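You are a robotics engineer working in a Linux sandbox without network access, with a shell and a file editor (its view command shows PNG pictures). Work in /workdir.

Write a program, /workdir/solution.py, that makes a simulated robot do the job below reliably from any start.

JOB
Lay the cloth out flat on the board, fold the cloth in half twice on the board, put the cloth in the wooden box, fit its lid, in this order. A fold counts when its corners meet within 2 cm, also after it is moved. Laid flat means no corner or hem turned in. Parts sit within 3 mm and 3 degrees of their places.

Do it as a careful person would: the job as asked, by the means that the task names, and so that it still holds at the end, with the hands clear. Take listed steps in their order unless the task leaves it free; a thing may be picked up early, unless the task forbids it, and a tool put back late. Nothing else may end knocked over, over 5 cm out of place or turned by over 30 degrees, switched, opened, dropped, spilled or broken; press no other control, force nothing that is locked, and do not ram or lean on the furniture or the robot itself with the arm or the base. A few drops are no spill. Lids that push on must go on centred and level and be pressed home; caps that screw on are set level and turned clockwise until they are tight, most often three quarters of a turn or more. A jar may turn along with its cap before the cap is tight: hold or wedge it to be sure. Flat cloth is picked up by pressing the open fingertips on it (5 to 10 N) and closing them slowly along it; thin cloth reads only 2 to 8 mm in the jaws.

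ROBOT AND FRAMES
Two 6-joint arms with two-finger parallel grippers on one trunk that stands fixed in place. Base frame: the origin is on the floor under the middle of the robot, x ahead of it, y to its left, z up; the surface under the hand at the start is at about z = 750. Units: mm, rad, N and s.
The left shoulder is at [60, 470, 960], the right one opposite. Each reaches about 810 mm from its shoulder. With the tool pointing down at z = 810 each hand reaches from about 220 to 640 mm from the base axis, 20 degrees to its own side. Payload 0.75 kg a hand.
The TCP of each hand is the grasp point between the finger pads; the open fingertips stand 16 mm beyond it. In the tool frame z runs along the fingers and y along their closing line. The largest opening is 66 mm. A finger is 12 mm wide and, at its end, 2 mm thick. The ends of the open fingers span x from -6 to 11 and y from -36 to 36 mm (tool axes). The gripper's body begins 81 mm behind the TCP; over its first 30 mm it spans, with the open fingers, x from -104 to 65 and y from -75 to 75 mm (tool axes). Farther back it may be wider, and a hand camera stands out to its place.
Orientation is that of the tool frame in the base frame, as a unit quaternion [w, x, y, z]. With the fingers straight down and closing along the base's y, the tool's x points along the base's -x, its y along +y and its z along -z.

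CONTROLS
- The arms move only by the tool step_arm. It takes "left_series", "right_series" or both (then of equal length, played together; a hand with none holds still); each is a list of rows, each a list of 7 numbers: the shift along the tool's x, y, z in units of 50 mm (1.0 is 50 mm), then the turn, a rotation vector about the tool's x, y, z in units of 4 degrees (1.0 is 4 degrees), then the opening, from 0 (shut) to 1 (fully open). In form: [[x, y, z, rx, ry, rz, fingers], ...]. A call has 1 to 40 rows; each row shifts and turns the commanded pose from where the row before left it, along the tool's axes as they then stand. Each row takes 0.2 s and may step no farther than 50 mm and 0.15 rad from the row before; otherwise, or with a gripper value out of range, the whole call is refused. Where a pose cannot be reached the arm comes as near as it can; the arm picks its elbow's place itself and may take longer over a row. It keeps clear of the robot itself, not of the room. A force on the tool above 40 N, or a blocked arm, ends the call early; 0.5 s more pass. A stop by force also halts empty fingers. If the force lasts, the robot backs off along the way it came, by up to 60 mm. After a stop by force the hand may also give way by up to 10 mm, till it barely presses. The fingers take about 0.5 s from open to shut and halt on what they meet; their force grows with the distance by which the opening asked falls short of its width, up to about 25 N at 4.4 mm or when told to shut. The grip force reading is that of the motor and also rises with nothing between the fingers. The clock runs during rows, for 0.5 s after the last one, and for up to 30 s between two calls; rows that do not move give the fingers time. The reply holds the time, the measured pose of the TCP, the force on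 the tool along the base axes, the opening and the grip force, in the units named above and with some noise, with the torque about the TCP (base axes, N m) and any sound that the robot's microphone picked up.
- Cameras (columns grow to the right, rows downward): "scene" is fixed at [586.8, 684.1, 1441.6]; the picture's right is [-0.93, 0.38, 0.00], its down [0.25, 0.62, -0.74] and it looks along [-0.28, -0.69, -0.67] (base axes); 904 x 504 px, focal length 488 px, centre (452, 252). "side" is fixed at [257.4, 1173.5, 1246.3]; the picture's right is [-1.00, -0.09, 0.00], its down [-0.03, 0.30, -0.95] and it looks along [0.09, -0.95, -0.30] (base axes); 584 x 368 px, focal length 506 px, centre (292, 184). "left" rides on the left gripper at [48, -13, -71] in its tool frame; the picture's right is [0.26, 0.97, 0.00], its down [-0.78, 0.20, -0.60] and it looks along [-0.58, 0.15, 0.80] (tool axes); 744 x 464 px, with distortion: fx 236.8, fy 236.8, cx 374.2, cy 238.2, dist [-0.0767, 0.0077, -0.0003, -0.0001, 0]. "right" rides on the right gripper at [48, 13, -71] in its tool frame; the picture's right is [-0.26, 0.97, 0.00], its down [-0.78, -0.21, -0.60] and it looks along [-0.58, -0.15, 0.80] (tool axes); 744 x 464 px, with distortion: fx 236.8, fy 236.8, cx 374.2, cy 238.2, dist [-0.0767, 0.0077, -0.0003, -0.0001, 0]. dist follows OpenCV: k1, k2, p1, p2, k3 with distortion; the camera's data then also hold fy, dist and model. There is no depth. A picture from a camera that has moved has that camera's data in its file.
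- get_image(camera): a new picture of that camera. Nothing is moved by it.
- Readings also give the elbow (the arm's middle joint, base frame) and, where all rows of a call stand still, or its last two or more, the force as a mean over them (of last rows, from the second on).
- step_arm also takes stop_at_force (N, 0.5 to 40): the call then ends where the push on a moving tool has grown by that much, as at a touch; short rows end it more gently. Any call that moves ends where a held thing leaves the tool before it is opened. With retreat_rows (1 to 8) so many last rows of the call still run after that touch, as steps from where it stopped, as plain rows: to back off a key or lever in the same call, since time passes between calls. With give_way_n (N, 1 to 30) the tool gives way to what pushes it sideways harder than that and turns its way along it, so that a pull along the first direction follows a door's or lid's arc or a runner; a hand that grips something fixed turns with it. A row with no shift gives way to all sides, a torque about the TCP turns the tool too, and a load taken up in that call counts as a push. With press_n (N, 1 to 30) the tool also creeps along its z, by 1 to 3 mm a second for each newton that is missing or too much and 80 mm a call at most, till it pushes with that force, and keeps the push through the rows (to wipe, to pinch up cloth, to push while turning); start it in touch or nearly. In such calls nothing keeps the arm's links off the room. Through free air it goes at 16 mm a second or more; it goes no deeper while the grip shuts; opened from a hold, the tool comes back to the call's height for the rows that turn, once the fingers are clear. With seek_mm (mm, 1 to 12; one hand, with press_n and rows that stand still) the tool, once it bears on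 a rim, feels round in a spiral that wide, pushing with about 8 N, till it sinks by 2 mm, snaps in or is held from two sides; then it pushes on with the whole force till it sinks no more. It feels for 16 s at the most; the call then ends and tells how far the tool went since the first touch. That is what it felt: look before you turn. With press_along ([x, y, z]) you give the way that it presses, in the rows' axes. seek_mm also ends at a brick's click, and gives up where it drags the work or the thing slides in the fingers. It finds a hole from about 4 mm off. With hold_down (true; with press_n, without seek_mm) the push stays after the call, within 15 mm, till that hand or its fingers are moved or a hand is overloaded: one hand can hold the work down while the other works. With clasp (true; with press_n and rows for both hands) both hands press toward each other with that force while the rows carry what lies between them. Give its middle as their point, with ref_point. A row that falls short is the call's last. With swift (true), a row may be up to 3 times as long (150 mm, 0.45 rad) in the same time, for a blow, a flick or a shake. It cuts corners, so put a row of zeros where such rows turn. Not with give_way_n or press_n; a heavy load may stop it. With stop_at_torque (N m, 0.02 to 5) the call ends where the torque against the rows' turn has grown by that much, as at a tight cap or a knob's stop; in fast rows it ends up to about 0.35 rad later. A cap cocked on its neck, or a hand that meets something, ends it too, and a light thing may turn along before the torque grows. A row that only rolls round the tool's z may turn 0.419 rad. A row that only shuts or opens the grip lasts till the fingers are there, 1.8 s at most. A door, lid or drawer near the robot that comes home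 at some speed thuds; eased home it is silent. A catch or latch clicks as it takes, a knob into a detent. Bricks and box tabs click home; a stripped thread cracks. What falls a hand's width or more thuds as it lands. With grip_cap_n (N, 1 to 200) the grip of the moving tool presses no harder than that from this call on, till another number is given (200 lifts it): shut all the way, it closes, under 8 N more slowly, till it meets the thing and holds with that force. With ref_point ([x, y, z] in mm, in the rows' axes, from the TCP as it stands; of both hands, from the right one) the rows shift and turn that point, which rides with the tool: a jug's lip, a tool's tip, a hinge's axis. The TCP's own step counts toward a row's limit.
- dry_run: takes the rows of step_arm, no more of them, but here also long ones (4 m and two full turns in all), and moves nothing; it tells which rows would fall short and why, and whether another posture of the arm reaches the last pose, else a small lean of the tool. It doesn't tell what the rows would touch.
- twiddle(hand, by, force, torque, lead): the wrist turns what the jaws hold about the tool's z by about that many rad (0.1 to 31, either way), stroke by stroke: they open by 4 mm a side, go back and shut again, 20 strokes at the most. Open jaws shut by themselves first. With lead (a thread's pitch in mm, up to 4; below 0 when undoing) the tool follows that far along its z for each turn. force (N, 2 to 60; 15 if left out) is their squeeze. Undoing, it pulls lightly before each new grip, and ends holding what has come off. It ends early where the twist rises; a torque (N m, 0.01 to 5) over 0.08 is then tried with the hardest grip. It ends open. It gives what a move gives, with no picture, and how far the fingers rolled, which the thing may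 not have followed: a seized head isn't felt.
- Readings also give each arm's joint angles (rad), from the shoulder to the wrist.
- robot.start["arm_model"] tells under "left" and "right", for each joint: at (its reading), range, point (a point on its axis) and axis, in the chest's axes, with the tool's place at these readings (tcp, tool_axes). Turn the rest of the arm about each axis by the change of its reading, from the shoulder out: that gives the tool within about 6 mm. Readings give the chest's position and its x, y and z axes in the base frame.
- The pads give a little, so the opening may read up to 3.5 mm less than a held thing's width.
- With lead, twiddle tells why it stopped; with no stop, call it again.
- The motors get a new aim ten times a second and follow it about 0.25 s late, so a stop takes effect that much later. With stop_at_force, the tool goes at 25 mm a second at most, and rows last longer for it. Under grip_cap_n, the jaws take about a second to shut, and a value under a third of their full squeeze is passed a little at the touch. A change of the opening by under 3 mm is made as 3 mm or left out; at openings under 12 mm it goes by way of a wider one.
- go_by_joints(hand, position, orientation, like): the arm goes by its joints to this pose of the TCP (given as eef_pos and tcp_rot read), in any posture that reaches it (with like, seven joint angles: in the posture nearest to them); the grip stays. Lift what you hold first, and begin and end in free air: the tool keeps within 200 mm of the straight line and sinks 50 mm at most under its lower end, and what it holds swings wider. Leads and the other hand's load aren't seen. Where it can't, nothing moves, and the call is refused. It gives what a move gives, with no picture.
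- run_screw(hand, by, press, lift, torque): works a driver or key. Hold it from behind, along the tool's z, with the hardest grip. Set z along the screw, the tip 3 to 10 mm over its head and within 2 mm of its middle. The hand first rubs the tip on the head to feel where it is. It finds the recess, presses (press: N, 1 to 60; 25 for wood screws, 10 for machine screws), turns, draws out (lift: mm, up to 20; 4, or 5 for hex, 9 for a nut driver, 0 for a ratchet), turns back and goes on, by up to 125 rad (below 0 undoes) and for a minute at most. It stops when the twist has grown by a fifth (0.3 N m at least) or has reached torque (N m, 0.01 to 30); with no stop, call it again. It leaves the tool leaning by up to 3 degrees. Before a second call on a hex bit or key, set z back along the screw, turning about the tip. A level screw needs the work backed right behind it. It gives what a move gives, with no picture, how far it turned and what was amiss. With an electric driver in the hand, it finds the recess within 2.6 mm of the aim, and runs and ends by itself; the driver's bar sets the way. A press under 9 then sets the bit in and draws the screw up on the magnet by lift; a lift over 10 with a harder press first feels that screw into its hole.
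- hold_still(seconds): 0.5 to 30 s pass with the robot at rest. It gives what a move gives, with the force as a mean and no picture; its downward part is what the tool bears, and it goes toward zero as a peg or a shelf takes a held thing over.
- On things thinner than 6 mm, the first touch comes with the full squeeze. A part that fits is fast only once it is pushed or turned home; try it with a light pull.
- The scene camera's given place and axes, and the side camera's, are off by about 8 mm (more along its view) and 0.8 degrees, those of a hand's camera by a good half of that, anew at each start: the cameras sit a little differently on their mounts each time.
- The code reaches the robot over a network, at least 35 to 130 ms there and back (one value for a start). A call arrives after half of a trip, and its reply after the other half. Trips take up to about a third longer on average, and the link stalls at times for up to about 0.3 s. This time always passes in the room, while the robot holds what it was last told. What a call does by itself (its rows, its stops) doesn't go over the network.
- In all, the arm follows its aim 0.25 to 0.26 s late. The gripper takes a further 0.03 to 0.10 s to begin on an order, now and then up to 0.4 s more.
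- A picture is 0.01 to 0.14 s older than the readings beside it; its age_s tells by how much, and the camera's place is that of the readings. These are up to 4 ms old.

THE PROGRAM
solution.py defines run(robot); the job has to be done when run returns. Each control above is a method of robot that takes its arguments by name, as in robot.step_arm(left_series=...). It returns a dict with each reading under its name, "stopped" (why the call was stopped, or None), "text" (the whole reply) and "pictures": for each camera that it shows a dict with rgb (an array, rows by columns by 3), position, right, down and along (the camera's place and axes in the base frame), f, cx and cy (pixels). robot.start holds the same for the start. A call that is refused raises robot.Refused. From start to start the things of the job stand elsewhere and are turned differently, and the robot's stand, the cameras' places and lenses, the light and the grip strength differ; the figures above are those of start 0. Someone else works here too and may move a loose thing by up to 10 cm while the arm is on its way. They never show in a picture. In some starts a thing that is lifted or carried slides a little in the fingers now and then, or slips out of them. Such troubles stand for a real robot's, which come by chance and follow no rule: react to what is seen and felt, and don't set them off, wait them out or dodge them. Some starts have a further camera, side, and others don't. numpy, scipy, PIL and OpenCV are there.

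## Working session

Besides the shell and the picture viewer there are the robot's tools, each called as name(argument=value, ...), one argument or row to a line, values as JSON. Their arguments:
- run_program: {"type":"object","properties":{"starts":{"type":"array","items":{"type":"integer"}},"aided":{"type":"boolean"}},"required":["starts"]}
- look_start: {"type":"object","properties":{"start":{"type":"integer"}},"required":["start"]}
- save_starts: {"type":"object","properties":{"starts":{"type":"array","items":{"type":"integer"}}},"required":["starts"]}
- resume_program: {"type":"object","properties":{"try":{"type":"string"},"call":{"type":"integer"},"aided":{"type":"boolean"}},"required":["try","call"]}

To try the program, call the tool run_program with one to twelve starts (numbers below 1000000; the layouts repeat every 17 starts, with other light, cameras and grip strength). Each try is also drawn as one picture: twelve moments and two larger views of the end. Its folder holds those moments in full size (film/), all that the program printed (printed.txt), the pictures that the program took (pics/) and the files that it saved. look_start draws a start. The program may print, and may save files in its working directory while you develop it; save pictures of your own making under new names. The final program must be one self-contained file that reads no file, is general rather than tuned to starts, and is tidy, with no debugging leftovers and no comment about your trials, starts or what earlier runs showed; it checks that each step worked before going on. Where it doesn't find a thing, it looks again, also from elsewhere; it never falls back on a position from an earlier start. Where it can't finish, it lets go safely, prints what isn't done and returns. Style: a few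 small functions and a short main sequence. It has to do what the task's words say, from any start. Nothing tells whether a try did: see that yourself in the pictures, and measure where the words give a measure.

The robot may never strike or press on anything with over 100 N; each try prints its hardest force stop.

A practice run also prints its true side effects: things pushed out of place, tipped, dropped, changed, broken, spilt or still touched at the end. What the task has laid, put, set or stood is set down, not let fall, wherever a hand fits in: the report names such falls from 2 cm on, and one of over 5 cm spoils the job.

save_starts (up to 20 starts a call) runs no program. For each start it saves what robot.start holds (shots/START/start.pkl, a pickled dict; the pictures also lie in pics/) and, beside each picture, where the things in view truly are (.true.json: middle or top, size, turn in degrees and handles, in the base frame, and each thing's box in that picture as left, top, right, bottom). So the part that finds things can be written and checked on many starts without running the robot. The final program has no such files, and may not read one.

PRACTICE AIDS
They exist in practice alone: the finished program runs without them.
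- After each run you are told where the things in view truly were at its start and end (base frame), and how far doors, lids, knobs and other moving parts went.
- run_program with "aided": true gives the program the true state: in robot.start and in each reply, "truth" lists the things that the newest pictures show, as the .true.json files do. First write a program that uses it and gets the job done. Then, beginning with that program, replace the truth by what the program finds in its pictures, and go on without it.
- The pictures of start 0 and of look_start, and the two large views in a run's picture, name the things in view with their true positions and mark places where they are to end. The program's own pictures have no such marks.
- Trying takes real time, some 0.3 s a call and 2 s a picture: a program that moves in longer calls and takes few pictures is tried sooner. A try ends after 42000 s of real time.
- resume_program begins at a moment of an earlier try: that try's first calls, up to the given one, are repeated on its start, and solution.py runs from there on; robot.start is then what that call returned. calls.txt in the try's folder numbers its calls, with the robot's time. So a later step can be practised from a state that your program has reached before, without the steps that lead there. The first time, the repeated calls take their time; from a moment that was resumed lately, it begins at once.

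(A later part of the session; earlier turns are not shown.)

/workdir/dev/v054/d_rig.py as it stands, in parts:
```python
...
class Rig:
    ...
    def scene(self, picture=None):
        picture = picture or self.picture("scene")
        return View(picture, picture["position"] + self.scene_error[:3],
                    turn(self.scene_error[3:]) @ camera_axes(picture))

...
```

```bash
cd /workdir && cat src/d_rig.py src/e_sight.py
```

```text
# ---------------------------------------------------------------- moving

class Rig:
    """The robot: moves both arms together and takes pictures."""

    def __init__(self, robot):
        self.robot = robot
        self.arms = self.left, self.right = [Arm(name, robot.start) for name in ("left", "right")]
        self.scene_error, self.board = np.zeros(6), None

    def picture(self, camera):
        return developed(self.robot.get_image(camera=camera)["pictures"][camera])

    def scene(self, picture=None):
        picture = picture or self.picture("scene")
        return View(picture, picture["position"] + self.scene_error[:3],
                    turn(self.scene_error[3:]) @ camera_axes(picture))

    def look(self, arm):
        return arm.view(self.picture(arm.name))

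    def read(self, reading):
        for arm in (self.left, self.right):
            arm.read(reading)
        return reading["stopped"]

    def anchor(self, arm):
        """Rows count from the commanded pose: make that the pose at which the hand stands."""
        arm.aim = arm.joints + arm.lag(arm.joints, 0)
        tip, rot = arm.forward(arm.aim)
        like = np.insert(arm.aim * np.where([1, 0, 0, 1, 0, 1], -arm.side, 1), 2, 0)
        try:
            self.read(self.robot.go_by_joints(
                hand=arm.name, position=(tip - rot[:, 2] * FINGER).tolist(), like=like.tolist(),
                orientation=np.roll(Rotation.from_matrix(rot).as_quat(), 1).tolist()))
        except self.robot.Refused as refusal:
            print("going on from the pose as read:", refusal)

    def move(self, paths, speed=220.0, tries=3, **options):
        """Take each hand along its steps, all in time with each other."""
        loaded = [arm for arm in paths if arm.holding and all(not step.opening for step in paths[arm])]
        for arm, steps in paths.items():
            if any(step.tip is not None and np.isnan(arm.solve(*step[:2])).any() for step in steps):
                raise Trouble(f"the way is out of the {arm.name} hand's reach")
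            if arm.aim is None:
                self.anchor(arm)
        rows = {arm: [] for arm in paths}
        for steps in zip_longest(*paths.values(), fillvalue=Step()):
            count = max(arm.rows_needed(step, speed) for arm, step in zip(paths, steps))
            for arm, step in zip(paths, steps):
                rows[arm] += arm.rows_to(step, count)
        for first in range(0, len(rows[arm]), 40):
            series = {arm.name + "_series": rows[arm][first:first + 40] for arm in paths}
            stopped = self.read(self.robot.step_arm(**series, **options))
            if stopped:
                break
        if not stopped and not options and any(abs(arm.aim - arm.joints).max() > 3.2 * DEG for arm in paths):
            stopped = "a hand fell short"
        if stopped or options:
            for arm in paths:
                arm.aim, arm.goal = None, Step(*arm.pose())
        if not all(arm.holding for arm in loaded):
            raise Trouble("a hand lost its hold")
        if stopped:
            # The stop for a lost load also comes when only a loose layer of cloth leaves the fingers.
            if tries == 1 or not ("left the tool" in stopped or "fell short" in stopped):
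                raise Trouble(stopped)
            passed = np.argmin([length(step.tip - arm.goal.tip) for step in paths[arm] if step.tip is not None] or 0)
            self.move({arm: steps[passed:] for arm, steps in paths.items()}, speed, tries - 1)

    def carry(self, *targets, speed=200.0, **options):
        """Take the hands through these targets as if a bar joined them."""
        arms = list(targets[0])
        paths = {arm: [] for arm in arms}
        for start, end in zip([{arm: arm.goal for arm in arms}, *targets], targets):
            tips = np.array([[target[arm].tip for arm in arms] for target in (start, end)])
            middles = tips.mean(1)
            spokes = tips - middles[:, None]
            swing = wrap(bearing(spokes[1, 0]) - bearing(spokes[0, 0]))
            for share in np.linspace(0, 1, int(length(tips[1] - tips[0]).max() / 60) + 2)[1:]:
                for arm, first, last in zip(arms, *spokes):
                    spoke = turn(UP * swing * share) @ mix(first, turn(-UP * swing) @ last, share)
                    rot = start[arm].rot @ turn(turn_between(start[arm].rot, end[arm].rot) * share)
                    paths[arm].append(arm.step_to(mix(*middles, share) + spoke, rot))
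        self.move(paths, speed, **options)

    def press(self, holds, force, openings, along=None, **options):
        """Press down, or along a way in the tool's axes, while the fingers go through these openings."""
        series = {arm.name + "_series": [[0] * 6 + [float(min(opening, hold.opening or 1))] for opening in openings]
                  for arm, hold in holds.items()}
        along = -np.mean([arm.pose()[1][2] for arm in holds], 0) if along is None else along
        stopped = self.read(self.robot.step_arm(**series, press_n=force, press_along=along.tolist(), **options))
        for arm, rows in zip(holds, series.values()):
            arm.aim, arm.goal, arm.opening = None, Step(*arm.pose()), rows[-1][6]
        return stopped

    def feel_board(self, arms):
        """Correct the height of hands whose fingertips are pressed on the board."""
        for arm in arms:
            if off_centre(self.board, arm.goal.tip) < BOARD / 2 - 20:
                arm.error[8] += np.clip(self.board.centre[2] + 1.5 - arm.goal.tip[2], -5, 5) / 2

    def rise(self, arm):
        """A step straight up, clear of what stands on the table."""
        return arm.step_to(arm.goal.tip + UP * max(self.board.centre[2] + 120 - arm.goal.tip[2], 0), arm.goal.rot)

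    def park(self, arms):
        """Take these hands out of the way, each to its own side."""
        if arms:
            self.move({arm: [self.rise(arm), arm.step_to(arm.shoulder + [300, 60 * arm.side, 70], pointing(0))]
                       for arm in arms})

    def grip(self, arms, opening):
        self.move({arm: [Step(opening=opening)] for arm in arms})


def calibrate(rig):
    """Find the board, and fit the errors of the arms and cameras to its edges seen from many sides."""
    scene = rig.picture("scene")
    score, rough = find_square(rig.scene(scene), np.array([400.0, -150.0, 746.0]), 850, BOARD)
    if score < .7:
        raise Trouble("the board is not in view")
    rough = Square(rough.centre, wrap(rough.yaw + 20 * DEG, QUARTER) - 20 * DEG)
    rig.arms = [arm for arm in rig.arms if length(rough.centre - arm.shoulder) < 900]
    shots = []
    for ahead, out, up, yaw, lean in ((-60, 230, 260, 30, -10), (-90, 190, 150, -10, -5), (0, 330, 230, 85, 5),
                                      (90, 270, 190, 130, 5), (40, 200, 290, 80, -5)):
        rig.move({arm: [arm.step_to(place_on(rough, ahead, out * arm.side, up),
                                    pointing(rough.yaw - yaw * DEG * arm.side, lean * DEG), 1.0), Step(), Step()]
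                  for arm in rig.arms})
        shots += [(arm, rig.picture(arm.name), arm.joints) for arm in rig.arms]

    def finger_ends(arm):
        picture, joints = next(shot[1:] for shot in shots if shot[0] is arm)
        tip, rot = arm.pose(joints)
        return arm.view(picture, joints).pixels(tip + np.array([[8, -33.4, 0], [8, 33.4, 0]]) @ rot.T)

    def finger_misses():
        return 2 * np.ravel([finger_ends(arm) - seen for arm, seen in ends.items() if seen is not None])

    def model(x):
        rig.board = Square(rough.centre + x[:3] * 25, rough.yaw + x[3] * 3 * DEG)
        rig.scene_error = x[4:10] * np.repeat([10, .8 * DEG], 3)
        for arm, error in zip(rig.arms, x[10:].reshape(len(rig.arms), -1)):
            arm.error = error * Arm.SPREAD
        views = [rig.scene(scene)] + [arm.view(picture, joints) for arm, picture, joints in shots]
        return [(view, *slab_outline(rig.board, BOARD, BOARD_HEIGHT, view.place)) for view in views]

    ends = {arm: fingertip_pixels([arm.view(*shot[1:]) for shot in shots if shot[0] is arm], finger_ends(arm))
            for arm in rig.arms}
    x, agreeing = fit_outlines(model, 10 + len(Arm.SPREAD) * len(rig.arms), (45, 25, 10, 4), finger_misses)
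    model(x)
    if agreeing < 25 * len(shots):
        raise Trouble("the cameras do not agree on the board")


# ---------------------------------------------------------------- seeing the cloth

class Cloth:
    """The cloth as seen from above: a level grid with its footprint."""

    PITCH = 2.0

    def __init__(self, views, around, board, half=300):
        self.points = ground(np.r_[around[:2], board.centre[2] + 2], 0, half, self.PITCH)
        shown = np.array([view.shows(self.points) for view in views])
        colours = np.array([view.colours(view.pixels(self.points)) for view in views])
        pale = np.array([self.pale(view, seen, board) for view, seen in zip(views, colours)])
        allowed = (self.points[..., 0] > 150) | (abs(self.points[..., 1]) > 680)
        allowed &= (abs((self.points - board.centre) @ turn(UP * board.yaw)) < (280, 590, 9)).all(-1)
        parts = ndimage.label(ndimage.binary_opening(
            (pale | ~shown).all(0) & pale.any(0) & allowed, np.ones((3, 3))))[0]
        largest = parts == np.bincount(parts.ravel(), minlength=2)[1:].argmax() + 1
        self.mask = ndimage.binary_fill_holes(ndimage.binary_closing(largest, np.ones((3, 3))))
        self.whole = ndimage.binary_erosion(shown.any(0), iterations=3)[self.mask].all()
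        self.cells = self.points[self.mask]
        self.share = len(self.cells) * (self.PITCH / CLOTH) ** 2
        self.roomy = (self.points - board.centre) @ heading(board.yaw + QUARTER) > 10 - BOARD / 2
        self.raised = pale.any(0) & ~pale.all(0) & shown.all(0)

    @staticmethod
    def pale(view, colours, board):
        """Which colours are neither blue like the table nor as dark or as yellow as the board."""
        brown = view.colours(view.pixels(ground(*board, BOARD / 2 - 6, 6)))
        brown = brown[(warmth(brown) > .33) & (brown[..., 0] > np.maximum(1.17 * brown[..., 1], 70))]
        _, board_green, board_blue = np.median(brown, 0) if len(brown) > 200 else (130, 100, 75)
        green, blue = colours[..., 1], colours[..., 2]
        warm = warmth(colours) > -.12
        bright = blue > np.maximum(1.25 * board_blue, .58 * ndimage.maximum_filter(blue * warm, 7))
        return ndimage.binary_closing(warm & bright & (green / blue < .96 * board_green / board_blue))

    def at(self, layer, points):
        cells = (np.asarray(points) - self.points[0, 0])[..., :2] / self.PITCH
        return ndimage.map_coordinates(layer.astype(float), np.moveaxis(cells, -1, 0), order=1)

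    def corner(self, first, second):
        """Where the edges meet that face these two ways."""
        inner = self.cells[(self.cells @ (first + second)).argmax()] - 32 * (first + second)
        steps, band = np.arange(.5, 60)[:, None, None], np.arange(-20, 21, 4)[:, None]
        return inner + sum(way * np.median(self.at(self.mask, inner + steps * way + band * other).sum(0))
                           for way, other in permutations((first, second)))

    def frame(self, near):
        """The rectangle around the cloth: its middle, its yaw nearest to near, and its two sizes."""
        middle, sizes, angle = cv2.minAreaRect(self.cells[:, :2].astype(np.float32))
        quarters = round((near - angle * DEG) / QUARTER)
        return np.r_[middle, self.cells[0, 2]], angle * DEG + quarters * QUARTER, np.roll(sizes, quarters)

    def outer_corners(self, near):
        """The corners of the cloth as a rectangle: far left, near left, near right and far right."""
        way, across, _ = turn(UP * self.frame(near)[1]).T
        return np.array([self.corner(way * out, across * side) for out, side in ((1, 1), (-1, 1), (-1, -1), (1, -1))])

    def tips(self):
        """The tips of the outline, likeliest first. The cloth's own corners are sharp, low and far out."""
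        def around(layer, radius):
            disc = length(ground(np.zeros(3), 0, radius, self.PITCH)) < radius
            return cv2.filter2D(layer.astype(float), -1, disc / disc.sum())

        blunt = np.where(self.mask, around(self.mask, 30), 1)
        odds = 6.7 - 26 * blunt - 6 * around(self.raised, 36) + length(self.points - self.cells.mean(0)) / 65
        peaks = (odds == ndimage.maximum_filter(odds, 25)) & (blunt < .45) & self.roomy
        return sorted((Corner(place, bearing(self.cells[length(self.cells - place) < 45].mean(0) - place), chance)
                       for place, chance in zip(self.points[peaks], expit(odds[peaks]))), key=lambda tip: -tip.chance)


def lookout(arm, centre):
    """A pose from which this hand's camera sees the surroundings of centre, clear of the fingers."""
    for back, off in product(range(190, 600, 50), (90, 75, 60, 45)):
        yaw, lean = -arm.side * off * DEG, np.arctan2(back + 160, 440) - 22 * DEG
        tip, rot = centre - heading(yaw) * back + UP * 370, pointing(yaw, lean) @ turn(UP * arm.side * 10 * DEG)
        if arm.reaches(tip, rot):
            return Step(tip, rot, 1.0)
    raise Trouble(f"the {arm.name} hand cannot look at {np.round(centre)}")


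def survey(rig, centre):
    """Lift the hands and take a picture of centre with each of them."""
    if any(arm.holding for arm in rig.arms):
        let_go(rig)
    rig.move({arm: [rig.rise(arm), lookout(arm, centre), Step()] for arm in rig.arms})
    return [rig.look(arm) for arm in rig.arms]


def find_cloth(rig, expected):
    """Look for the cloth where it is expected, then all along the table."""
    for centre in (expected, *(place_on(rig.board, 0, left) for left in (0, 360, -250))):
        for _ in range(2):
            cloth = Cloth(survey(rig, centre), centre, rig.board)
            if cloth.share < .07:
                break
            if cloth.whole:
                return cloth
            centre = cloth.cells.mean(0)
        else:
            return cloth
    raise Trouble("the cloth is not in view")
```

```bash
cd /workdir && cat src/f_cloth.py src/g_fold.py
```

```text
# ---------------------------------------------------------------- spreading the cloth

def work_place(rig, ahead=32, aside=28):
    """A place at most so far from the middle of the board, drawn toward where both hands reach best."""
    toward = (np.array([420.0, 0, 0]) - rig.board.centre) @ turn(UP * rig.board.yaw)
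    return place_on(rig.board, np.clip(toward[0], -ahead, ahead), np.clip(toward[1], -aside, aside))


def apart(holds):
    """Whether two hands at these poses keep off each other."""
    (first, first_rot, _), (second, second_rot, _) = holds.values()
    way = heading(bearing(second - first))
    body = np.vstack([Arm.BODY, [(side * 45, 0, -HAND) for side in (1, -1)]])
    return (body @ first_rot.T @ way).max() - (body @ second_rot.T @ way).min() + 20 < length(second - first)


def pinch(rig, holds, force):
    """Press the open fingertips down and close them slowly on the cloth. Gives where they were pressed."""
    if not all(holds.values()):
        raise Trouble("the cloth is out of reach")
    rig.park([arm for arm in rig.arms if arm not in holds])
    rig.move({arm: [arm.step_to(hold.tip + UP * 110, *hold[1:])] for arm, hold in holds.items()}, tries=1)
    pressed = {}
    for tilt in (0, 1.5 * DEG, -1.5 * DEG):
        rig.move({arm: [Step(hold.tip + UP * up, hold.rot @ turn(X * tilt)) for up in (50, 20, 7)]
                  for arm, hold in holds.items()}, 130)
        rig.press(holds, force, [1.0] * 8)
        rig.feel_board(holds)
        pressed.update({arm: Step(arm.goal.tip, hold.rot) for arm, hold in holds.items()})
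        widest = max(hold.opening for hold in holds.values())
        stopped = rig.press(holds, force, [*np.arange(widest - .06, .17, -.06), 0.0, 0.0], grip_cap_n=22)
        for squeeze in (23, 24):
            if stopped or min(arm.squeeze for arm in holds) < 12:
                stopped = rig.press(holds, min(force, 8), [0.0] * 3, grip_cap_n=squeeze)
        holds = {arm: Step(*hold[:2], min(hold.opening + .12, 1)) for arm, hold in holds.items() if not arm.holding}
        if not holds:
            return pressed
        rig.move({arm: [arm.step_to(arm.goal.tip + UP * 30, hold.rot), Step(opening=hold.opening)]
                  for arm, hold in holds.items()})
    raise Trouble("the fingers did not catch the cloth")


def let_go(rig):
    """Lower cloth that hangs in the hands to the board, and open them."""
    loaded = {arm: arm.goal for arm in rig.arms if arm.holding}
    if any(step.tip[2] > rig.board.centre[2] + 40 for step in loaded.values()):
        middle = np.mean([step.tip for step in loaded.values()], 0)
        ends = {arm: Step(work_place(rig) + np.clip(step.tip - middle, -140, 140) * (X + Y), step.rot)
                for arm, step in loaded.items()}
        with suppress(Trouble):
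            rig.park([arm for arm in rig.arms if arm not in loaded])
            rig.carry({arm: rig.rise(arm) for arm in loaded}, shifted(ends, UP * 150), shifted(ends, UP * 20))
    rig.grip(rig.arms, 1.0)


def fetch(rig, place):
    """Bring the cloth from a place on the right back to the board."""
    holds = {rig.right: rig.right.level_step(place, bearing(place - rig.right.shoulder), .7, 40)}
    pinch(rig, holds, 8)
    rig.carry(shifted(holds, UP * 350))
    let_go(rig)
    return work_place(rig)


def lay_down(rig, ends, way, drop):
    """Trail the hanging cloth onto the board along way, till the hands are at ends."""
    path = [shifted(ends, (UP * up - way * back) * drop) for back, up in (
        (1.2, 1.1), (1.18, 1.0), (.97, .88), (.54, .54), (.28, .18), (.17, .04), (0, 0))]
    rig.carry(path[0])
    rig.carry(*path[1:], speed=160)


def corner_hold(arm, corner, facing=None, opening=1.0):
    """A pose with the fingers astride a corner, or as nearly so as the arm reaches; or None."""
    tip = corner.place + heading(corner.inward) * BITE
    outward = bearing(tip - arm.shoulder)
    facing = outward + wrap((corner.inward if facing is None else facing) - outward, np.pi)
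    return arm.level_step(tip, facing, opening, 20) or arm.level_step(tip, facing, min(opening, .8), 90)


def pair_holds(cloth, pair):
    """Holds astride two tips. Open cloth is taken by its side hems instead, which rolls its corners less."""
    if cloth.share < NEARLY_OPEN:
        return {arm: corner_hold(arm, tip) for arm, tip in pair.items()}
    left, right = pair.values()
    return {arm: corner_hold(arm, tip, bearing(left.place - right.place) + QUARTER * (P['v'] != 'g'), .7) for arm, tip in pair.items()}


def turned_hold(arm, hold, tip, angle):
    """A level pose at tip, turned from hold by this angle as far as the wrist allows."""
    yaw = bearing(hold.rot[:, 1]) - QUARTER
    outward = bearing(tip - arm.shoulder)
    yaw = outward + np.clip(wrap(yaw - outward) + wrap(angle), -2.2, 2.2)
    return arm.level_step(tip, yaw, None, 30) or Step(tip, pointing(yaw))


def shake_out(rig, cloth):
    """Hang the cloth from the left hand and lay it down lengthwise. Gives where it then lies."""
    hold = next(filter(None, (corner_hold(rig.left, tip) for tip in cloth.tips())), None)
    if not hold:
        return fetch(rig, cloth.cells[length(cloth.cells - work_place(rig)).argsort()[len(cloth.cells) // 10]])
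    end = Step(np.array([370.0, -90.0, rig.board.centre[2] + 10]), pointing(-60 * DEG))
    pinch(rig, {rig.left: hold}, 7)
    rig.carry({rig.left: Step(hold.tip + UP * 330, hold.rot)})
    lay_down(rig, {rig.left: end}, -Y, 410)
    rig.grip([rig.left], 1.0)
    return end.tip + Y * 190


def best_pair(rig, cloth, used):
    """The tips that are likeliest to be the ends of one hem, one for each hand and not both just used."""
    def rating(pair):
        span = length(pair[0].place - pair[1].place)
        again = cloth.share < NEARLY_OPEN and all(length((used - tip.place)[:, :2]).min() < 65 for tip in pair)
        handy = np.interp(span, (140, 250, 330, 350), (0, 1, 1, .3))
        handy *= abs(pair[0].place - pair[1].place)[1] / span + (3 if cloth.share < NEARLY_OPEN else 0)
        return pair[0].chance * pair[1].chance * handy / (1 + 9 * again)

    for pair in sorted(filter(rating, combinations(cloth.tips(), 2)), key=rating, reverse=True)[:8]:
        for left, right in sorted(permutations(pair), key=lambda order: order[1].place[1]):
            if left.place[1] > right.place[1] - 80:
                holds = pair_holds(cloth, {rig.left: left, rig.right: right})
                if all(holds.values()) and apart(holds):
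                    return {rig.left: left, rig.right: right}
    return None


def hold_apart(rig, holds, span):
    """Hold the hands high over the board, this far apart if the cloth lets them. Gives how far they got."""
    rig.carry({arm: Step(work_place(rig) + Y * arm.side * span / 2 + UP * 330, hold.rot)
               for arm, hold in holds.items()})
    return length(rig.left.pose()[0] - rig.right.pose()[0])


def draw_taut(rig, holds, span):
    """Draw the hands apart till the cloth holds them back. Gives its length between them."""
    for span in np.arange(min(span - 10, 260), 440, 18):
        reached = hold_apart(rig, holds, span)
        if reached < span - 12:
            break
    return reached - 13


def stretch_out(rig, cloth, pair, turn_over):
    """Hang the cloth between both hands, draw it taut and lay it on the board. Gives where it then lies."""
    def ends(span):
        middle = work_place(rig) - X * 6 + across * max(span / 2 - 148, 0)
        middle += UP * 20 - way * 112 if turn_over else UP * 8 + way * 137
        return {arm: turned_hold(arm, hold, middle + across * arm.side * span / 2,
                                 bearing(-way - across * arm.side) - pair[arm].inward) for arm, hold in holds.items()}

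    holds = pair_holds(cloth, pair)
    left, right = (tip.place for tip in pair.values())
    way, across, _ = turn(UP * rig.board.yaw).T
    way = way * np.sign(np.cross(left - right, cloth.cells.mean(0) - right)[2])
    pinch(rig, holds, 7)
    span = length(rig.left.goal.tip - rig.right.goal.tip) - 2
    rig.carry(shifted({arm: arm.goal for arm in holds}, UP * 200))
    if cloth.share >= NEARLY_OPEN and length(left - right) > CLOTH - 25:
        hold_apart(rig, ends(span), span)
    else:
        span = draw_taut(rig, ends(CLOTH - 25), span)
    SAY('span', int(length(left - right)), int(span), [arm.width for arm in holds], P['v'] + 'so'[int(abs(left - right)[1] > abs(left - right)[0])], int(way[0] > 0))
    lay_down(rig, ends(span), -way if turn_over else way, np.interp(span, (300, 400), (285, 215)))
    rig.grip(holds, 1.0)
    return work_place(rig)


def stroke(rig, corners, height):
    """Sweep the shut fingers at this height from inside the cloth out over these corners."""
    ends = {arm: arm.level_step(corner.place - heading(corner.inward) * 10, -arm.side * 20 * DEG, .1, 40)
            for arm, corner in corners.items()}
    if all(ends.values()):
        rig.move({arm: [rig.rise(arm)] for arm in corners})
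        for speed, path in ((220, ((80, 110), (80, 30))), (60, ((80, height), (40, height), (0, height), (0, 40)))):
            rig.move({arm: [arm.step_to(end.tip + heading(corners[arm].inward) * inside + UP * up, *end[1:])
                            for inside, up in path] for arm, end in ends.items()}, speed)


def smooth(rig, cloth):
    """Stroke the four corners of the open cloth flat. Gives where it then lies."""
    middle = cloth.cells.mean(0)
    corners = [Corner(place, bearing(middle - place)) for place in cloth.outer_corners(rig.board.yaw)]
    for pair in (corners[::3], corners[1:3]):
        if off_centre(rig.board, pair[1].place) < BOARD / 2:
            stroke(rig, dict(zip(rig.arms, pair)), P['h'])
    SAY('span 0 0 []', 'Sm', P['h'])
    return middle


def lies_flat(cloth, board):
    """Whether the cloth is a full square with four sharp corners, all on the board."""
    corners = cloth.outer_corners(board.yaw)
    sides = length(corners - np.roll(corners, 1, 0))
    blunt = max(length(cloth.cells - corner).min() for corner in corners)
    SAY('flat?', round(cloth.share, 2), sides.round(), round(blunt, 1), int(off_centre(board, corners).max()), [round(float(c.chance), 2) for c in cloth.tips()[:5]])
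    return cloth.share > .95 and sides.min() > CLOTH - 15 and blunt < 9 and off_centre(board, corners).max() < BOARD / 2 - 4


def spread(rig):
    """Shake and stretch the cloth till it lies flat on the board."""
    place, used, shares = place_on(rig.board, 0, 300), np.zeros((1, 3)), []
    for _ in range(16):
        with recovering(rig):
            cloth = find_cloth(rig, place)
            lies_flat(cloth, rig.board)
            if cloth.share > NEARLY_OPEN:
                P['h'] = int(np.random.choice([2, 4]))
                cloth = find_cloth(rig, smooth(rig, cloth))
                if lies_flat(cloth, rig.board):
                    return cloth
            P['v'] = 'A' if cloth.share < NEARLY_OPEN else 'ffggc'[np.random.randint(5)]
            shares.append(cloth.share)
            stuck = len(shares) > 4 and max(shares[-3:]) < min(max(shares[:-3]) + .05, NEARLY_OPEN)
            pair = not stuck and np.ptp(cloth.cells, axis=0).max() > 240 and best_pair(rig, cloth, used)
            place, shares = cloth.cells.mean(0), shares if pair else []
            place = stretch_out(rig, cloth, pair, P['v'] in 'fg') if pair else shake_out(rig, cloth)
        used = np.array([arm.goal.tip for arm in rig.arms])
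    raise Trouble("the cloth does not come to lie flat")


@contextmanager
def recovering(rig):
    """Report trouble, let go safely and carry on."""
    try:
        yield
    except (Trouble, rig.robot.Refused) as trouble:
        SAY('TROUBLE', [arm.width for arm in rig.arms])
        print(trouble)
        with suppress(Trouble, rig.robot.Refused):
            let_go(rig)


# ---------------------------------------------------------------- folding

def take_edge(rig, cloth, out, bite, insets, lean, opening, force):
    """Pinch both ends of the far (out 1) or the near (out -1) edge, a finger of each hand beside the cloth."""
    way, across, _ = turn(UP * cloth.frame(rig.board.yaw)[1]).T
    holds = {}
    for arm, inset in zip(rig.arms, insets):
        side = across * arm.side
        tip = cloth.corner(way * out, side) - way * out * bite - side * inset
        holds[arm] = arm.level_step(tip, bearing(-side), opening, least=lean)
    if not all(holds.values()):
        raise Trouble("the edge of the cloth is out of reach")
    pressed = pinch(rig, holds, force)
    rig.robot.both(('pinched', [pressed[arm].tip - holds[arm].tip for arm in holds]))
    return holds, {arm: (pressed[arm].tip - hold.tip) * (X + Y) for arm, hold in holds.items()}, way, across


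def lower_corner(rig, arm, way):
    """The near corner of the cloth's lower half, as the camera of the hand that carries the upper half sees it."""
    side = np.cross(UP, way) * arm.side
    part = Cloth([rig.look(arm)], arm.goal.tip - way * 118, rig.board, 100)
    if part.share < .01:
        raise Trouble("the lower half of the cloth is not in view")
    SAY('lower', part.corner(-way, side))
    return Corner(part.corner(-way, side), bearing(way - side))


def first_fold(rig, cloth):
    """Hang the cloth by its near edge, lay its lower half down and bring the edge back over that."""
    holds, drift, way, across = take_edge(rig, cloth, -1, 14, (14, 14), 9, .66, 8)
    span = length(rig.left.goal.tip - rig.right.goal.tip)
    middle = {arm: Step(work_place(rig) + across * arm.side * span / 2, hold.rot) for arm, hold in holds.items()}
    rig.carry(shifted(holds, UP * 120), shifted(middle, UP * 324 - way * 160))
    rig.carry(*(shifted(middle, way * ahead + UP * up) for ahead, up in (
        (-145, 284), (-60, 250), (20, 200), (90, 140), (150, 75), (110, 85), (60, 92), (-15, 68))), speed=130)
    lower = {arm: lower_corner(rig, arm, way) for arm in holds}
    ends = {arm: Step(lower[arm].place - across * arm.side * 14 + drift[arm], hold.rot) for arm, hold in holds.items()}
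    rig.carry(*(shifted(ends, way * short + UP * up) for short, up in ((46, 40), (29, 20), (26, 10))), speed=60)
    rig.robot.both('laid')
    rig.grip(holds, 1.0)
    rig.robot.both('open')
    stroke(rig, lower, 5)


def slide_strip(rig, cloth, goal):
    """Press on both ends of the folded cloth and slide it to goal, with the fold on the left."""
    middle, yaw, sizes = cloth.frame(rig.board.yaw)
    yaw += QUARTER * (sizes[0] > sizes[1])

    goal = goal + (goal - middle) * min(18 / length(goal - middle), 1)

    def ends(centre, yaw, up):
        return {arm: Step(centre + turn(UP * yaw) @ [0, arm.side * 112, up], pointing(yaw + facing, lean * DEG))
                for arm, facing, lean in zip(rig.arms, (-QUARTER, 0), (5, 20))}

    rig.move({arm: [arm.step_to(*step[:2], 1.0)] for arm, step in ends(middle, yaw, 110).items()})
    rig.carry(ends(middle, yaw, 16), speed=130)
    rig.press(ends(middle, yaw, 0), 6, [1.0] * 10)
    rig.carry(*(ends(mix(middle, goal, min(share * 2.5, 1)), mix(yaw, QUARTER, share), 2)
                for share in (.2, .4, .6, .8, 1)), speed=60, press_n=6)


def crease(rig, cloth):
    """Press the first fold flat, so that its two layers keep together."""
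    way, across, _ = turn(UP * cloth.frame(rig.board.yaw)[1]).T
    near, far = (cloth.corner(way * out, across) - across * 6 for out in (-1, 1))
    rig.park([rig.right])
    rig.move({rig.left: [rig.left.step_to(mix(near, far, share) + UP * up, pointing(bearing(-across), 15 * DEG), 1.0)
                         for share in (.135, .237, .446, .554, .763, .865) for up in (45, 15, -9, -9, 45)]}, 150)


def second_fold(rig, cloth):
    """Carry the far end of the strip over to its near end, and smooth the corners down."""
    holds, drift, way, across = take_edge(rig, cloth, 1, 18, (20, 14), 30, .72, 12)
    rig.carry(*(shifted(holds, UP * up - way * back) for back, up in ((30, 35), (72, 75), (127, 90), (185, 65))),
              speed=120)
    end = lower_corner(rig, rig.right, way).place + across * 14 + drift[rig.right] * (Y - X)
    ends = shifted(holds, end - holds[rig.right].tip)
    rig.carry(shifted(ends, way * 46 + UP * 28), speed=120)
    rig.robot.both('laid')
    rig.grip(holds, 1.0)
    rig.carry(shifted(ends, way * 46 + UP * 70))
    rig.robot.both('open')
    rig.grip(holds, .1)
    rig.carry(*(shifted(ends, way * short + UP * up) for short, up in (
        (75, 70), (75, 13), (30, 11), (-12, 8), (-12, 35), (10, 35), (10, 14))), speed=60)
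    rig.robot.both('stroked')
    rig.press(holds, 6, [.1] * 8)
```

```bash
cd /workdir && cat src/h_box.py src/i_main.py dev/spy.py dev/e20.py mk.py
```

```text
# ---------------------------------------------------------------- box and lid

def spot_wood(view, board):
    """The rough places of the box and of the lid, which is the one with a dark knob."""
    def free(points):
        return np.all([off_centre(square, points) > size / 2 for square, size in zip(squares, (BOARD, BOX))], 0)

    def knob(square):
        red = view.colours(view.pixels(ground(square.centre + UP * 20, 0, 40, 2)))[..., 0]
        return ndimage.black_tophat(ndimage.uniform_filter(red, 5), 25)[10:-10, 10:-10].max() / np.median(red)

    squares = [board]
    for _ in range(2):
        squares.append(find_square(view, place_on(board, 40, -380, LID_HEIGHT - BOARD_HEIGHT), 380, BOX, free)[1])
    box, lid = sorted(squares[1:], key=knob)
    return Square(box.centre + UP * (BOX_HEIGHT - LID_HEIGHT), box.yaw), lid


def fit_slab(views, rough, height, spread, least):
    """The top of the box or the lid, fitted to at least so many points of its outline in these views."""
    def square(x):
        return Square(rough.centre + x[:3] * (spread, spread, 2), wrap(rough.yaw, QUARTER) + x[3] * 5 * DEG)

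    x, agreeing = fit_outlines(lambda x: [(view, *slab_outline(square(x), BOX, height, view.place)) for view in views],
                               4, (45, 25, 10, 4))
    SAY('fit', x.round(1), agreeing, square(x).centre, round(square(x).yaw / DEG, 1))
    if agreeing < least:
        raise Trouble("the box or its lid is not where it was seen")
    return square(x)


def measure(rig, rough, height):
    """Look down at the box or the lid with the hand turned three ways. Gives its top."""
    arm, views = rig.right, []
    for yaw in (60, 0, -60):
        rig.move({arm: [rig.rise(arm), arm.step_to(rough.centre, pointing(yaw * DEG), 1.0, 230), Step()]})
        views.append(rig.look(arm))
    return fit_slab(views, rough, height, 25, 70)


def find_box_and_lid(rig):
    """Spot both with the scene camera, or else with the hand's, and measure them from nearby."""
    rig.park(rig.arms)
    for left in (None, -380, -480, -280):
        if left:
            rig.move({rig.right: [rig.right.step_to(place_on(rig.board, 40, left), pointing(QUARTER), 1.0, 380)]})
        box, lid = spot_wood(rig.look(rig.right) if left else rig.scene(), rig.board)
        try:
            return measure(rig, box, BOX_HEIGHT), measure(rig, lid, LID_PLATE)
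        except Trouble as trouble:
            print(trouble)
    raise Trouble("the box and its lid are not in view")


def stow(rig, cloth, box):
    """Hang the folded cloth by its four corners and lay it into the box. Gives the box."""
    arm, yaw = rig.right, cloth.frame(rig.board.yaw)[1] + QUARTER / 2
    holds = {arm: arm.level_step(cloth.outer_corners(rig.board.yaw)[2] + heading(yaw) * 25, yaw, 1.0)}
    pinch(rig, holds, 6)
    rig.robot.both('pinched')
    rig.carry(shifted(holds, heading(yaw) * 20 + UP * 100), shifted(holds, heading(yaw) * 100 + UP * 250), speed=100)

    def above_floor(across, up):
        tip = place_on(box, across, across, up - BOX_DEPTH)
        return {arm: Step(tip, turn(UP * wrap(box.yaw + QUARTER / 2 - yaw)) @ holds[arm].rot)}

    rig.carry(above_floor(70, 255), speed=150)
    box = fit_slab([rig.look(arm), rig.scene()], box, BOX_HEIGHT, 25, 15)
    rig.carry(*(above_floor(*point) for point in ((40, 190), (-10, 115), (-60, 40), (-62, 16))), speed=80)
    rig.robot.both('in')
    rig.grip(holds, .4)
    rig.carry(above_floor(-62, 80))
    return box


def put_lid_on(rig, box, lid):
    """Take the lid by its knob, see how it sits in the hand, and press it into the box. Gives its rise."""
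    arm, outward = rig.right, bearing(lid.centre - rig.right.shoulder)
    hold = arm.level_step(lid.centre, outward + wrap(lid.yaw + QUARTER / 2 - outward, QUARTER), 1.0, 40)
    if not hold:
        raise Trouble("the lid is out of reach")
    rig.move({arm: [arm.step_to(hold.tip + UP * up, hold.rot, 1.0) for up in (130, 60)]})
    if length(fit_slab([rig.look(arm)], lid, LID_PLATE, 25, 8).centre - lid.centre) > 7:
        raise Trouble("the lid has moved")
    rig.carry({arm: Step(hold.tip + UP * 9, hold.rot)}, speed=100)
    rig.press({arm: hold}, 3, [1.0] * 6 + [.8, .6, .5, .42, .34, 0.0, 0.0], grip_cap_n=200)
    rig.robot.both('gripped')
    if abs(arm.width - KNOB) > 4:
        raise Trouble("the fingers missed the knob")
    gripped = arm.goal.tip
    rig.carry({arm: Step(hold.tip + UP * 90, hold.rot)}, speed=100)
    tip, rot = arm.pose()
    held = fit_slab([rig.look(arm)], Square(lid.centre + tip - gripped, lid.yaw), LID_PLATE, 3, 0)
    swing = turn(UP * wrap(box.yaw - held.yaw, QUARTER))
    home = {arm: Step(box.centre + UP * LID_PLATE + swing @ (tip - held.centre), swing @ rot)}
    rig.carry(shifted(home, UP * 55), speed=120)
    rig.carry(shifted(home, UP * 14), speed=60)
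    rig.press(home, 15, [0.0] * 12)
    SAY('pressed', arm.goal.tip[2] - gripped[2])
    if arm.goal.tip[2] - gripped[2] > BOX_HEIGHT - LID_PLATE + 4:
        rig.press(home, 15, [0.0] * 5, seek_mm=6)
    rig.robot.both(('sought', arm.goal.tip - home[arm].tip, arm.goal.tip[2] - gripped[2]))
    rise = arm.goal.tip[2] - gripped[2]
    rig.grip(home, 1.0)
    return rise


# ---------------------------------------------------------------- the job

def check_fold(rig, place, sizes):
    """Look at the folded cloth and make sure that it has these sizes."""
    cloth = find_cloth(rig, place)
    SAY('check', cloth.frame(rig.board.yaw)[0][:2].round(), cloth.frame(rig.board.yaw)[2].round(), round(cloth.share, 2))
    if max(sizes) < CLOTH: rig.robot.inspect(cloth)
    if abs(cloth.frame(rig.board.yaw)[2] - sizes).max() > 25:
        raise Trouble("the fold is not true")
    return cloth


def fold_twice(rig, cloth):
    """Fold the flat cloth to a strip, turn that to point away from the robot and fold it again."""
    first_fold(rig, cloth)
    cloth = check_fold(rig, work_place(rig), (CLOTH / 2, CLOTH))
    place = work_place(rig, 38, 115) - X * 28
    for _ in range(3):
        slide_strip(rig, cloth, place)
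        cloth = check_fold(rig, place, (CLOTH, CLOTH / 2))
        if length(cloth.frame(0)[0] - place) < 12:
            break
    crease(rig, cloth)
    second_fold(rig, check_fold(rig, place, (CLOTH, CLOTH / 2)))
    return check_fold(rig, place - X * 65, (CLOTH / 2, CLOTH / 2))


def pack_cloth(rig):
    for _ in range(2):
        with recovering(rig):
            cloth = fold_twice(rig, spread(rig))
            if _ == 0 and rig.robot.t < 600: continue
            return stow(rig, cloth, find_box_and_lid(rig)[0])
    raise Trouble("the cloth could not be folded and put away")


def close_box(rig):
    for _ in range(2):
        with recovering(rig):
            box, lid = find_box_and_lid(rig)
            rise = put_lid_on(rig, box, lid)
            return measure(rig, Square(box.centre + UP * LID_PLATE, box.yaw), BOX_HEIGHT + LID_PLATE)
    raise Trouble("the lid is not on")


def main(rig):
    calibrate(rig)
    pack_cloth(rig)
    close_box(rig)
    rig.park(rig.arms)
import pickle, time, sys
np.set_printoptions(precision=1, suppress=True, linewidth=220)
class Spy:
    """dev wrapper: logs each call"""
    def __init__(s,robot):
        s.r=robot; s.Refused=robot.Refused; s.start=dict(robot.start); s.T={}; s.n=CALL0; s.t0=time.time(); s.rig=None; s.log=open('log.txt','w'); s.pk=open('views.pkl','wb'); s.t=0; s.marks={}
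        s.start['pictures']=dict(s.start.get('pictures',{})); s.note(s.start)
        for h in ('left','right'):
            if h not in s.start['pictures']: s.start['pictures'][h]=s.get_image(camera=h)['pictures'][h]
    def note(s,r):
        for t in r.get('truth',[]): s.T[t['name']]=t
    def where(s):
        f=sys._getframe(2); o=[]
        while f and f.f_code.co_name!='run':
            if f.f_code.co_name not in('move','picture','<listcomp>','<dictcomp>','call','main','pack_cloth','fold_twice','close_box'): o.append(f.f_code.co_name)
            f=f.f_back
        return '/'.join(o[::-1])
    def cloth(s):
        t=s.T.get('cloth'); return f"{np.array(t['own_corners']).astype(int).tolist()} open={t['lies_open']} top={t['top_z']}" if t else ''
    def corners(s): return np.array(s.T['cloth']['own_corners'])
    def state(s):
        g=s.rig; return dict(err={a.name:a.error.tolist() for a in (g.left,g.right)},mount={a.name:[m.tolist() for m in a.mount] for a in (g.left,g.right)},scene=g.scene_error.tolist(),board=g.board and [g.board.centre.tolist(),float(g.board.yaw)],arms=[a.name for a in g.arms])
    def get_image(s,camera):
        r=s.r.get_image(camera=camera); s.n+=1; s.note(r); w=s.where(); print(s.n,'pic',camera,w,file=s.log,flush=True)
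        if s.rig and s.rig.board:
            p=dict(r['pictures'][camera]); p['rgb']=cv2.imencode('.jpg',p['rgb'],[1,97,cv2.IMWRITE_JPEG_SAMPLING_FACTOR,cv2.IMWRITE_JPEG_SAMPLING_FACTOR_444])[1]
            pickle.dump(dict(n=s.n,cam=camera,where=w,pic=p,q={a.name:a.joints for a in (s.rig.left,s.rig.right)},w={a.name:a.width for a in (s.rig.left,s.rig.right)},T=dict(s.T),state=s.state()),s.pk); s.pk.flush()
        return r
    def __getattr__(s,name):
        def call(**k):
            r=getattr(s.r,name)(**k); s.n+=1; s.note(r); s.t=r.get('time_s',s.t); o=f"{s.n} {name if name!='step_arm' else ''} {s.where()} t={s.t} {r.get('stopped') or ''}"
            for a in (s.rig.left,s.rig.right):
                if (a.name+'_series' in k or k.get('hand')==a.name) and name!='dry_run':
                    a.read(r); o+=f"\n     {a.name[0]} {a.pose()[0]} e={a.pose()[0]-a.goal.tip} F={r[a.name+'_force']} w={a.width} g={a.squeeze} lean={np.arcsin(-a.pose()[1][2,0])/DEG:.0f}"
            x=[l for l in r.get('text','').split('\n') if l.strip() and not l.startswith(('left_','right_','time_s','chest','truth','stopped','left joints','right joints','stops so'))]
            if x: o+='\n     TEXT '+' | '.join(x)[:300]
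            d=s.gap()
            if d<45: o+=f'\n     NEAR {d:.0f}'
            c=s.cloth()
            if c!=s.marks.get('c'): o+='\n     cloth '+c; s.marks['c']=c
            for x in r:
                if 'sound' in x or 'heard' in x: o+=f'\n     {x} {r[x]}'
            print(o,file=s.log,flush=True); return r
        return call
    def gap(s):
        P=[]
        for a in (s.rig.left,s.rig.right):
            t,R=a.pose(); w=t-R[:,2]*HAND; e=a.shoulder+turn(UP*a.joints[0])@turn(Y*a.joints[1])@UPPER_ARM
            P.append(np.vstack([t+Arm.BODY@R.T,np.linspace(t,w,6),np.linspace(w,e,8)]))
        return length(P[0][:,None]-P[1]).min()
    def both(s,tag):
        A=[a for a in s.rig.arms if a.pose()[0][1]<500]
        for a in A: s.rig.look(a)
        s.rig.scene(); s.say(tag,[(a.width,a.pose()[0].round()) for a in A])
    def inspect(s,cloth):
        rig=s.rig; mid,yaw,size=cloth.frame(rig.board.yaw); C=cloth.outer_corners(rig.board.yaw)
        def over(arm,p,face,H=230):
            rot=pointing(face,-4*DEG); return arm.step_to(p+UP*H-rot@arm.mount[0],rot,1.0)
        def shots(P):
            rig.park([a for a in rig.arms if a not in P]); rig.move({a:[p,Step()] for a,p in P.items()}); [rig.look(a) for a in P]
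        with suppress(Trouble):
            if size.min()>250:
                for l,r in ((0,3),(1,2)): shots({rig.left:over(rig.left,C[l],yaw-QUARTER),rig.right:over(rig.right,C[r],yaw+QUARTER)})
            elif size[1]>250: shots({rig.left:over(rig.left,C[1],yaw-QUARTER),rig.right:over(rig.right,C[2],yaw+QUARTER)})
            elif size[0]>250:
                for k in (2,3): shots({rig.right:over(rig.right,C[k],yaw+QUARTER)})
            else:
                shots({rig.right:over(rig.right,C[2],yaw+QUARTER/2)}); shots({rig.right:over(rig.right,mid,yaw+QUARTER,280)})
                shots({rig.right:rig.right.step_to(C[2]-heading(yaw+1.1)*45+UP*25,pointing(yaw+1.1,35*DEG),1.0)})
    def say(s,*a):
        print(f'#{s.n} t={s.t} real={time.time()-s.t0:.0f}',*a,s.cloth(),flush=True); print('##',*a,file=s.log,flush=True)
def attach(spy,rig):
    spy.rig=rig; globals()["SAY"]=spy.say
    if STATE and spy.start['time_s']>0:
        for a in (rig.left,rig.right):
            a.error=np.array(STATE['err'][a.name]); a.mount=tuple(np.array(m) for m in STATE['mount'][a.name]); a.goal=Step(*a.pose()); a.opening=0.0 if a.squeeze>2 else min(1.,a.width/66)
        rig.scene_error=np.array(STATE['scene']); rig.board=Square(np.array(STATE['board'][0]),STATE['board'][1]); rig.arms=[a for a in rig.arms if a.name in STATE['arms']]
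    return rig
P={}
def run(robot):
    spy=Spy(robot); rig=attach(spy,Rig(spy))
    try: main(rig)
    except Exception: import traceback; spy.say(traceback.format_exc()[-700:])
    print(' '*3000)
#!/usr/bin/env python3
"""mk.py exp.py [try call]: src/*.py + spy + exp -> solution.py (state of the calibration taken from that try)"""
import sys,glob,pickle,py_compile,os
os.chdir('/workdir')
def views(d):
    f=open(f'/workdir/runs/{d}/views.pkl','rb')
    while True:
        try: yield pickle.load(f)
        except EOFError: return
if __name__=='__main__':
    st=next(views(sys.argv[2]))['state'] if len(sys.argv)>2 else None
    open('solution.py','w').write(''.join(open(f).read() for f in sorted(glob.glob('src/*.py')))+f'\nSTATE={st!r}\nCALL0={sys.argv[3] if st else 0}\n'+open('dev/spy.py').read()+''.join(open(f).read() for f in sys.argv[1].split('+')))
    py_compile.compile('solution.py',doraise=True); os.system('date')
```

```bash
cd /workdir && cat dev/air.py | head -120; cat tmp/t1.py; python3 -c "
import json,glob
f=sorted(glob.glob('shots/17/pics/*scene.true.json'))[0]
for t in json.load(open(f)) if isinstance(json.load(open(f)),list) else [json.load(open(f))]: print(json.dumps(t)[:900])
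"
```

```text
P={'h':4,'v':'c'}
def sideways(arm,yaw=90,roll=0,lean=90): return pointing(-arm.side*yaw*DEG,lean*DEG)@turn(-UP*arm.side*roll*DEG)
def truth(rig): return rig.robot.corners()+rig.board.centre-rig.robot.T['board']['top']
def at(z,y=0): return np.array([400.,y,z])
def aloft(arm,yaw,z=1330,lean=80,y=110): return Step(at(z,y*arm.side),sideways(arm,yaw,0,lean))
def watch(arm,z=915): return Step(np.array([298.,arm.side*100,z]),sideways(arm,70,80,90),1.)
def grab(rig,cloth):
    arm=rig.left; mid=cloth.cells.mean(0); p=mix(mid,cloth.cells[length(cloth.cells-mid).argmax()],0); hold=arm.level_step(p,-QUARTER*.6,1.0,60)
    rig.park([rig.right])
    for up in (22,12,3):
        rig.move({arm:[arm.step_to(p+UP*130,hold.rot,1.0),Step(p+UP*70,hold.rot),Step(p+UP*up,hold.rot)]},150)
        rig.move({arm:[Step(opening=0.),Step(),Step()]},grip_cap_n=10); SAY('grab',up,arm.width,arm.squeeze)
        if arm.holding: break
    if not arm.holding: raise Trouble('no grab')
    rig.carry({arm:Step(p+UP*250,hold.rot)})
    rig.move({arm:[aloft(arm,50)]})
def clothy(view,points):
    c=view.colours(view.pixels(points)); r,g,b=np.moveaxis(c,-1,0)
    green=(g*g/(r*b)>1.27)|(b>1.12*r)
    shown=view.shows(points)
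    return ~green|~shown, ~green&(r>40)&(r>1.08*b)&shown
def hull(shots,z0,z1):
    line=np.arange(-130,131,3.); G=np.stack(np.meshgrid(line,line,np.arange(z0,z1,3.),indexing='ij'),-1).reshape(len(line),-1,3)
    may,sure=np.moveaxis([clothy(v,tip+G@turn(UP*yaw).T) for v,tip,yaw in shots],1,0)
    parts=ndimage.label((may.all(0)&(sure.sum(0)>=len(shots)-1)).reshape(len(line),len(line),-1),np.ones((3,3,3)))[0].reshape(len(line),-1)
    return G[parts==np.bincount(parts.ravel())[1:].argmax()+1]
def scan(rig,upper,arm,z=1330,lean=80,eye=915,yaws=(-10,28,66,104)):
    shots=[]
    for yaw in yaws:
        rig.move({upper:[aloft(upper,y,z,lean) for y in (yaw-20*(yaw>0)+20*(yaw<0),yaw)]+[Step()]*8,arm:[watch(arm,eye)]},150)
        shots.append((rig.look(arm),upper.pose()[0],-upper.side*yaw*DEG))
        print(((truth(rig)-shots[-1][1])@turn(UP*shots[-1][2])).round().astype(int).tolist(),file=rig.robot.log)
    return shots,(truth(rig)-shots[-1][1])@turn(UP*shots[-1][2])
def yaw_to(rig,upper,now,yaw,z=1270,lean=80):
    rig.move({upper:[aloft(upper,y,z,lean,60) for y in np.linspace(now,yaw,7)[1:]]+[Step()]*5},150)
    return lambda p:upper.pose()[0]+turn(-UP*upper.side*yaw*DEG)@p
def take(rig,arm,tip,rot,pre=[]):
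    if tip[2]<rig.board.centre[2]+122: raise Trouble('too low')
    rig.move({arm:pre+[arm.step_to(tip,rot,1.0,b) for b in (140,80)]+[Step()]}); rig.look(arm)
    rig.move({arm:[arm.step_to(tip,rot,1.0,b) for b in (40,0)]+[Step()]},100); rig.look(arm)
    rig.move({arm:[Step(opening=0.),Step(),Step()]},grip_cap_n=10); rig.look(arm); t,R=arm.pose(); c=(truth(rig)-t)@R
    SAY('took',arm.width,arm.squeeze,c[length(c).argmin()])
    if not arm.holding: raise Trouble('missed')
def swap(rig,upper,arm,z,lean):
    span=min(length(upper.goal.tip-arm.goal.tip)-50,280)
    rig.move({a:[a.step_to(at(1080+k*np.cos(t)*span/2,a.side*np.sin(t)*span/2),r) for t,r in zip((.8,1.57),rots)] for a,k,rots in ((upper,1,[sideways(upper,70,0,70),sideways(upper,90,0,60)]),(arm,-1,[sideways(arm,90,135),sideways(arm,90,60)]))},150)
    rig.scene(); rig.grip([upper],1.0)
    rig.move({upper:[upper.step_to(upper.goal.tip+Y*upper.side*60+UP*40,upper.goal.rot),Step(np.array([300.,upper.side*150,1050]),sideways(upper,85,40,70))],arm:[arm.step_to(at(1130,arm.side*120),sideways(arm,90,0,80)),aloft(arm,60,z,lean)]},150)
    SAY('hung',arm.width,(truth(rig)-arm.pose()[0]).round().tolist())
def first_corner(rig):
    upper,arm=rig.left,rig.right; rig.move({arm:[Step(np.array([300.,arm.side*150,1020]),sideways(arm,85,40,60))]})
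    shots,T=scan(rig,upper,arm,eye=1000); H=hull(shots,-430,-150); low=H[H[:,2]<np.sort(H[:,2])[4]+4].mean(0); SAY('lowest',low,T[T[:,2].argmin()])
    S=H[abs(H[:,2]-low[2]-25)<6][:,:2]; ax=np.linalg.svd(S-S.mean(0))[2][0]
    yaw=np.clip(50+wrap(bearing(ax)-QUARTER-50*DEG,np.pi)/DEG,-10,104); W=yaw_to(rig,upper,104,yaw)
    rot=sideways(arm,85,180); take(rig,arm,W(low)+UP*22+rot[:,2]*10,rot)
    swap(rig,upper,arm,1300,80)
def hem(rig,d=100):
    upper,arm=rig.right,rig.left
    shots,T=scan(rig,upper,arm); H=hull(shots,-460,-250); low=H[H[:,2]<np.sort(H[:,2])[4]+4].mean(0); SAY('lowest',low,T[T[:,2].argmin()])
    S=H[abs(length(H-low)-d)<3]; S=S[S[:,2]<low[2]+.8*d]; D=length(S[:,None]-S); ends=S[list(np.unravel_index(D.argmax(),D.shape))]
    ends=[S[length(S-e)<8].mean(0) for e in ends]; SAY('ends',np.array(ends)-low)
    need=[wrap(90*DEG-bearing(e-low)-50*DEG)/DEG for e in ends]; k=np.argmin(np.abs(need)); yaw=50+np.clip(need[k],-60,54); rest=np.clip(need[k]-(yaw-50),-18,22)
    SAY('need',np.round(need),yaw,rest)
    W=yaw_to(rig,upper,104,yaw); rot=sideways(arm,90+rest,180); take(rig,arm,W(ends[k])+rot[:,2]*30,rot)
    swap(rig,upper,arm,1180,45)
    shots,T=scan(rig,arm,upper,1180,45,1150); SAY('wing',T[length(T).argmin()])
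"""t1.py RUN: per corner offset of the true corner from my outline corner, in open states. * = held just before"""
exec(open('/workdir/dev/off.py').read())
import re
for d in sorted(glob.glob(f'runs/{sys.argv[1]}_*'),key=lambda d:int(d.split('start')[1])):
    d=d[5:]; rows=[[] for _ in range(5)]
    if len(sys.argv)>2 and d.split('start')[1] not in sys.argv[2:]: continue
    hist=[];n=0
    for l in open(f'runs/{d}/log.txt'):
        if l[0].isdigit(): n=int(l.split()[0]); w=l
        if l.startswith('     cloth') and 'hold_apart' in w: hist.append((n,np.array(eval(l[11:l.index(' open')]))[:,2]))
    last=0
    for P in surveys(d):
        if not ('spread' in P[0]['where']): continue
        o=P[0]['T']['cloth']['lies_open']; H=[z for n,z in hist if last<n<P[0]['n']]; last=P[0]['n']
        if o<.8:
            if rows[0] and rows[0][-1]!='-': [r.append('-') for r in rows]
            continue
        C=cloth_of(P); oc=C.outer_corners(board_of(P[0]).yaw); tc=corners_of(P[0])
        rows[0].append(f"{P[1]['n']:4d}")
        for i in range(4): rows[i+1].append(f"{'*' if H and H[-1][i]>1020 else ''}{int(length((oc-tc[i])[:,:2]).min())}".rjust(4))
    print(d); [print(''.join(r[:34])) for r in rows]
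{"time_s": 0.0, "things": [{"name": "cloth", "centre": [456.0, 279.0, 752.0], "corners": [[419.0, 360.0, 733.0], [372.0, 281.0, 739.0], [490.0, 192.0, 744.0], [586.0, 238.0, 738.0]], "top_z": 808.0, "own_corners": [[426.0, 346.0, 733.0], [372.0, 281.0, 739.0], [552.0, 269.0, 733.0], [464.0, 349.0, 734.0]], "lies_open": 0.23, "box": [357, 344, 448, 410]}, {"name": "board", "top": [398.0, -69.0, 738.0], "size": [410.0, 410.0], "yaw": -91.0}, {"name": "cloth box", "top": [301.0, -417.0, 738.0], "size": [200.0, 200.0], "yaw": -91.0}, {"name": "wooden lid", "centre": [562.0, -417.0, 754.0], "size": [216.0, 216.0, 44.0], "yaw": -73.0, "tilt": 0, "foot_top_z": [732.0, 776.0], "box": [320, 125, 412, 197]}, {"name": "wooden box", "centre": [301.0, -417.0, 754.0], "size": [216.0, 216.0, 45.0], "yaw": -91.0, "tilt": 0, "foot_top_z": [732.0, 777.0], "box": [416, 118, 495, 186]}]}
```

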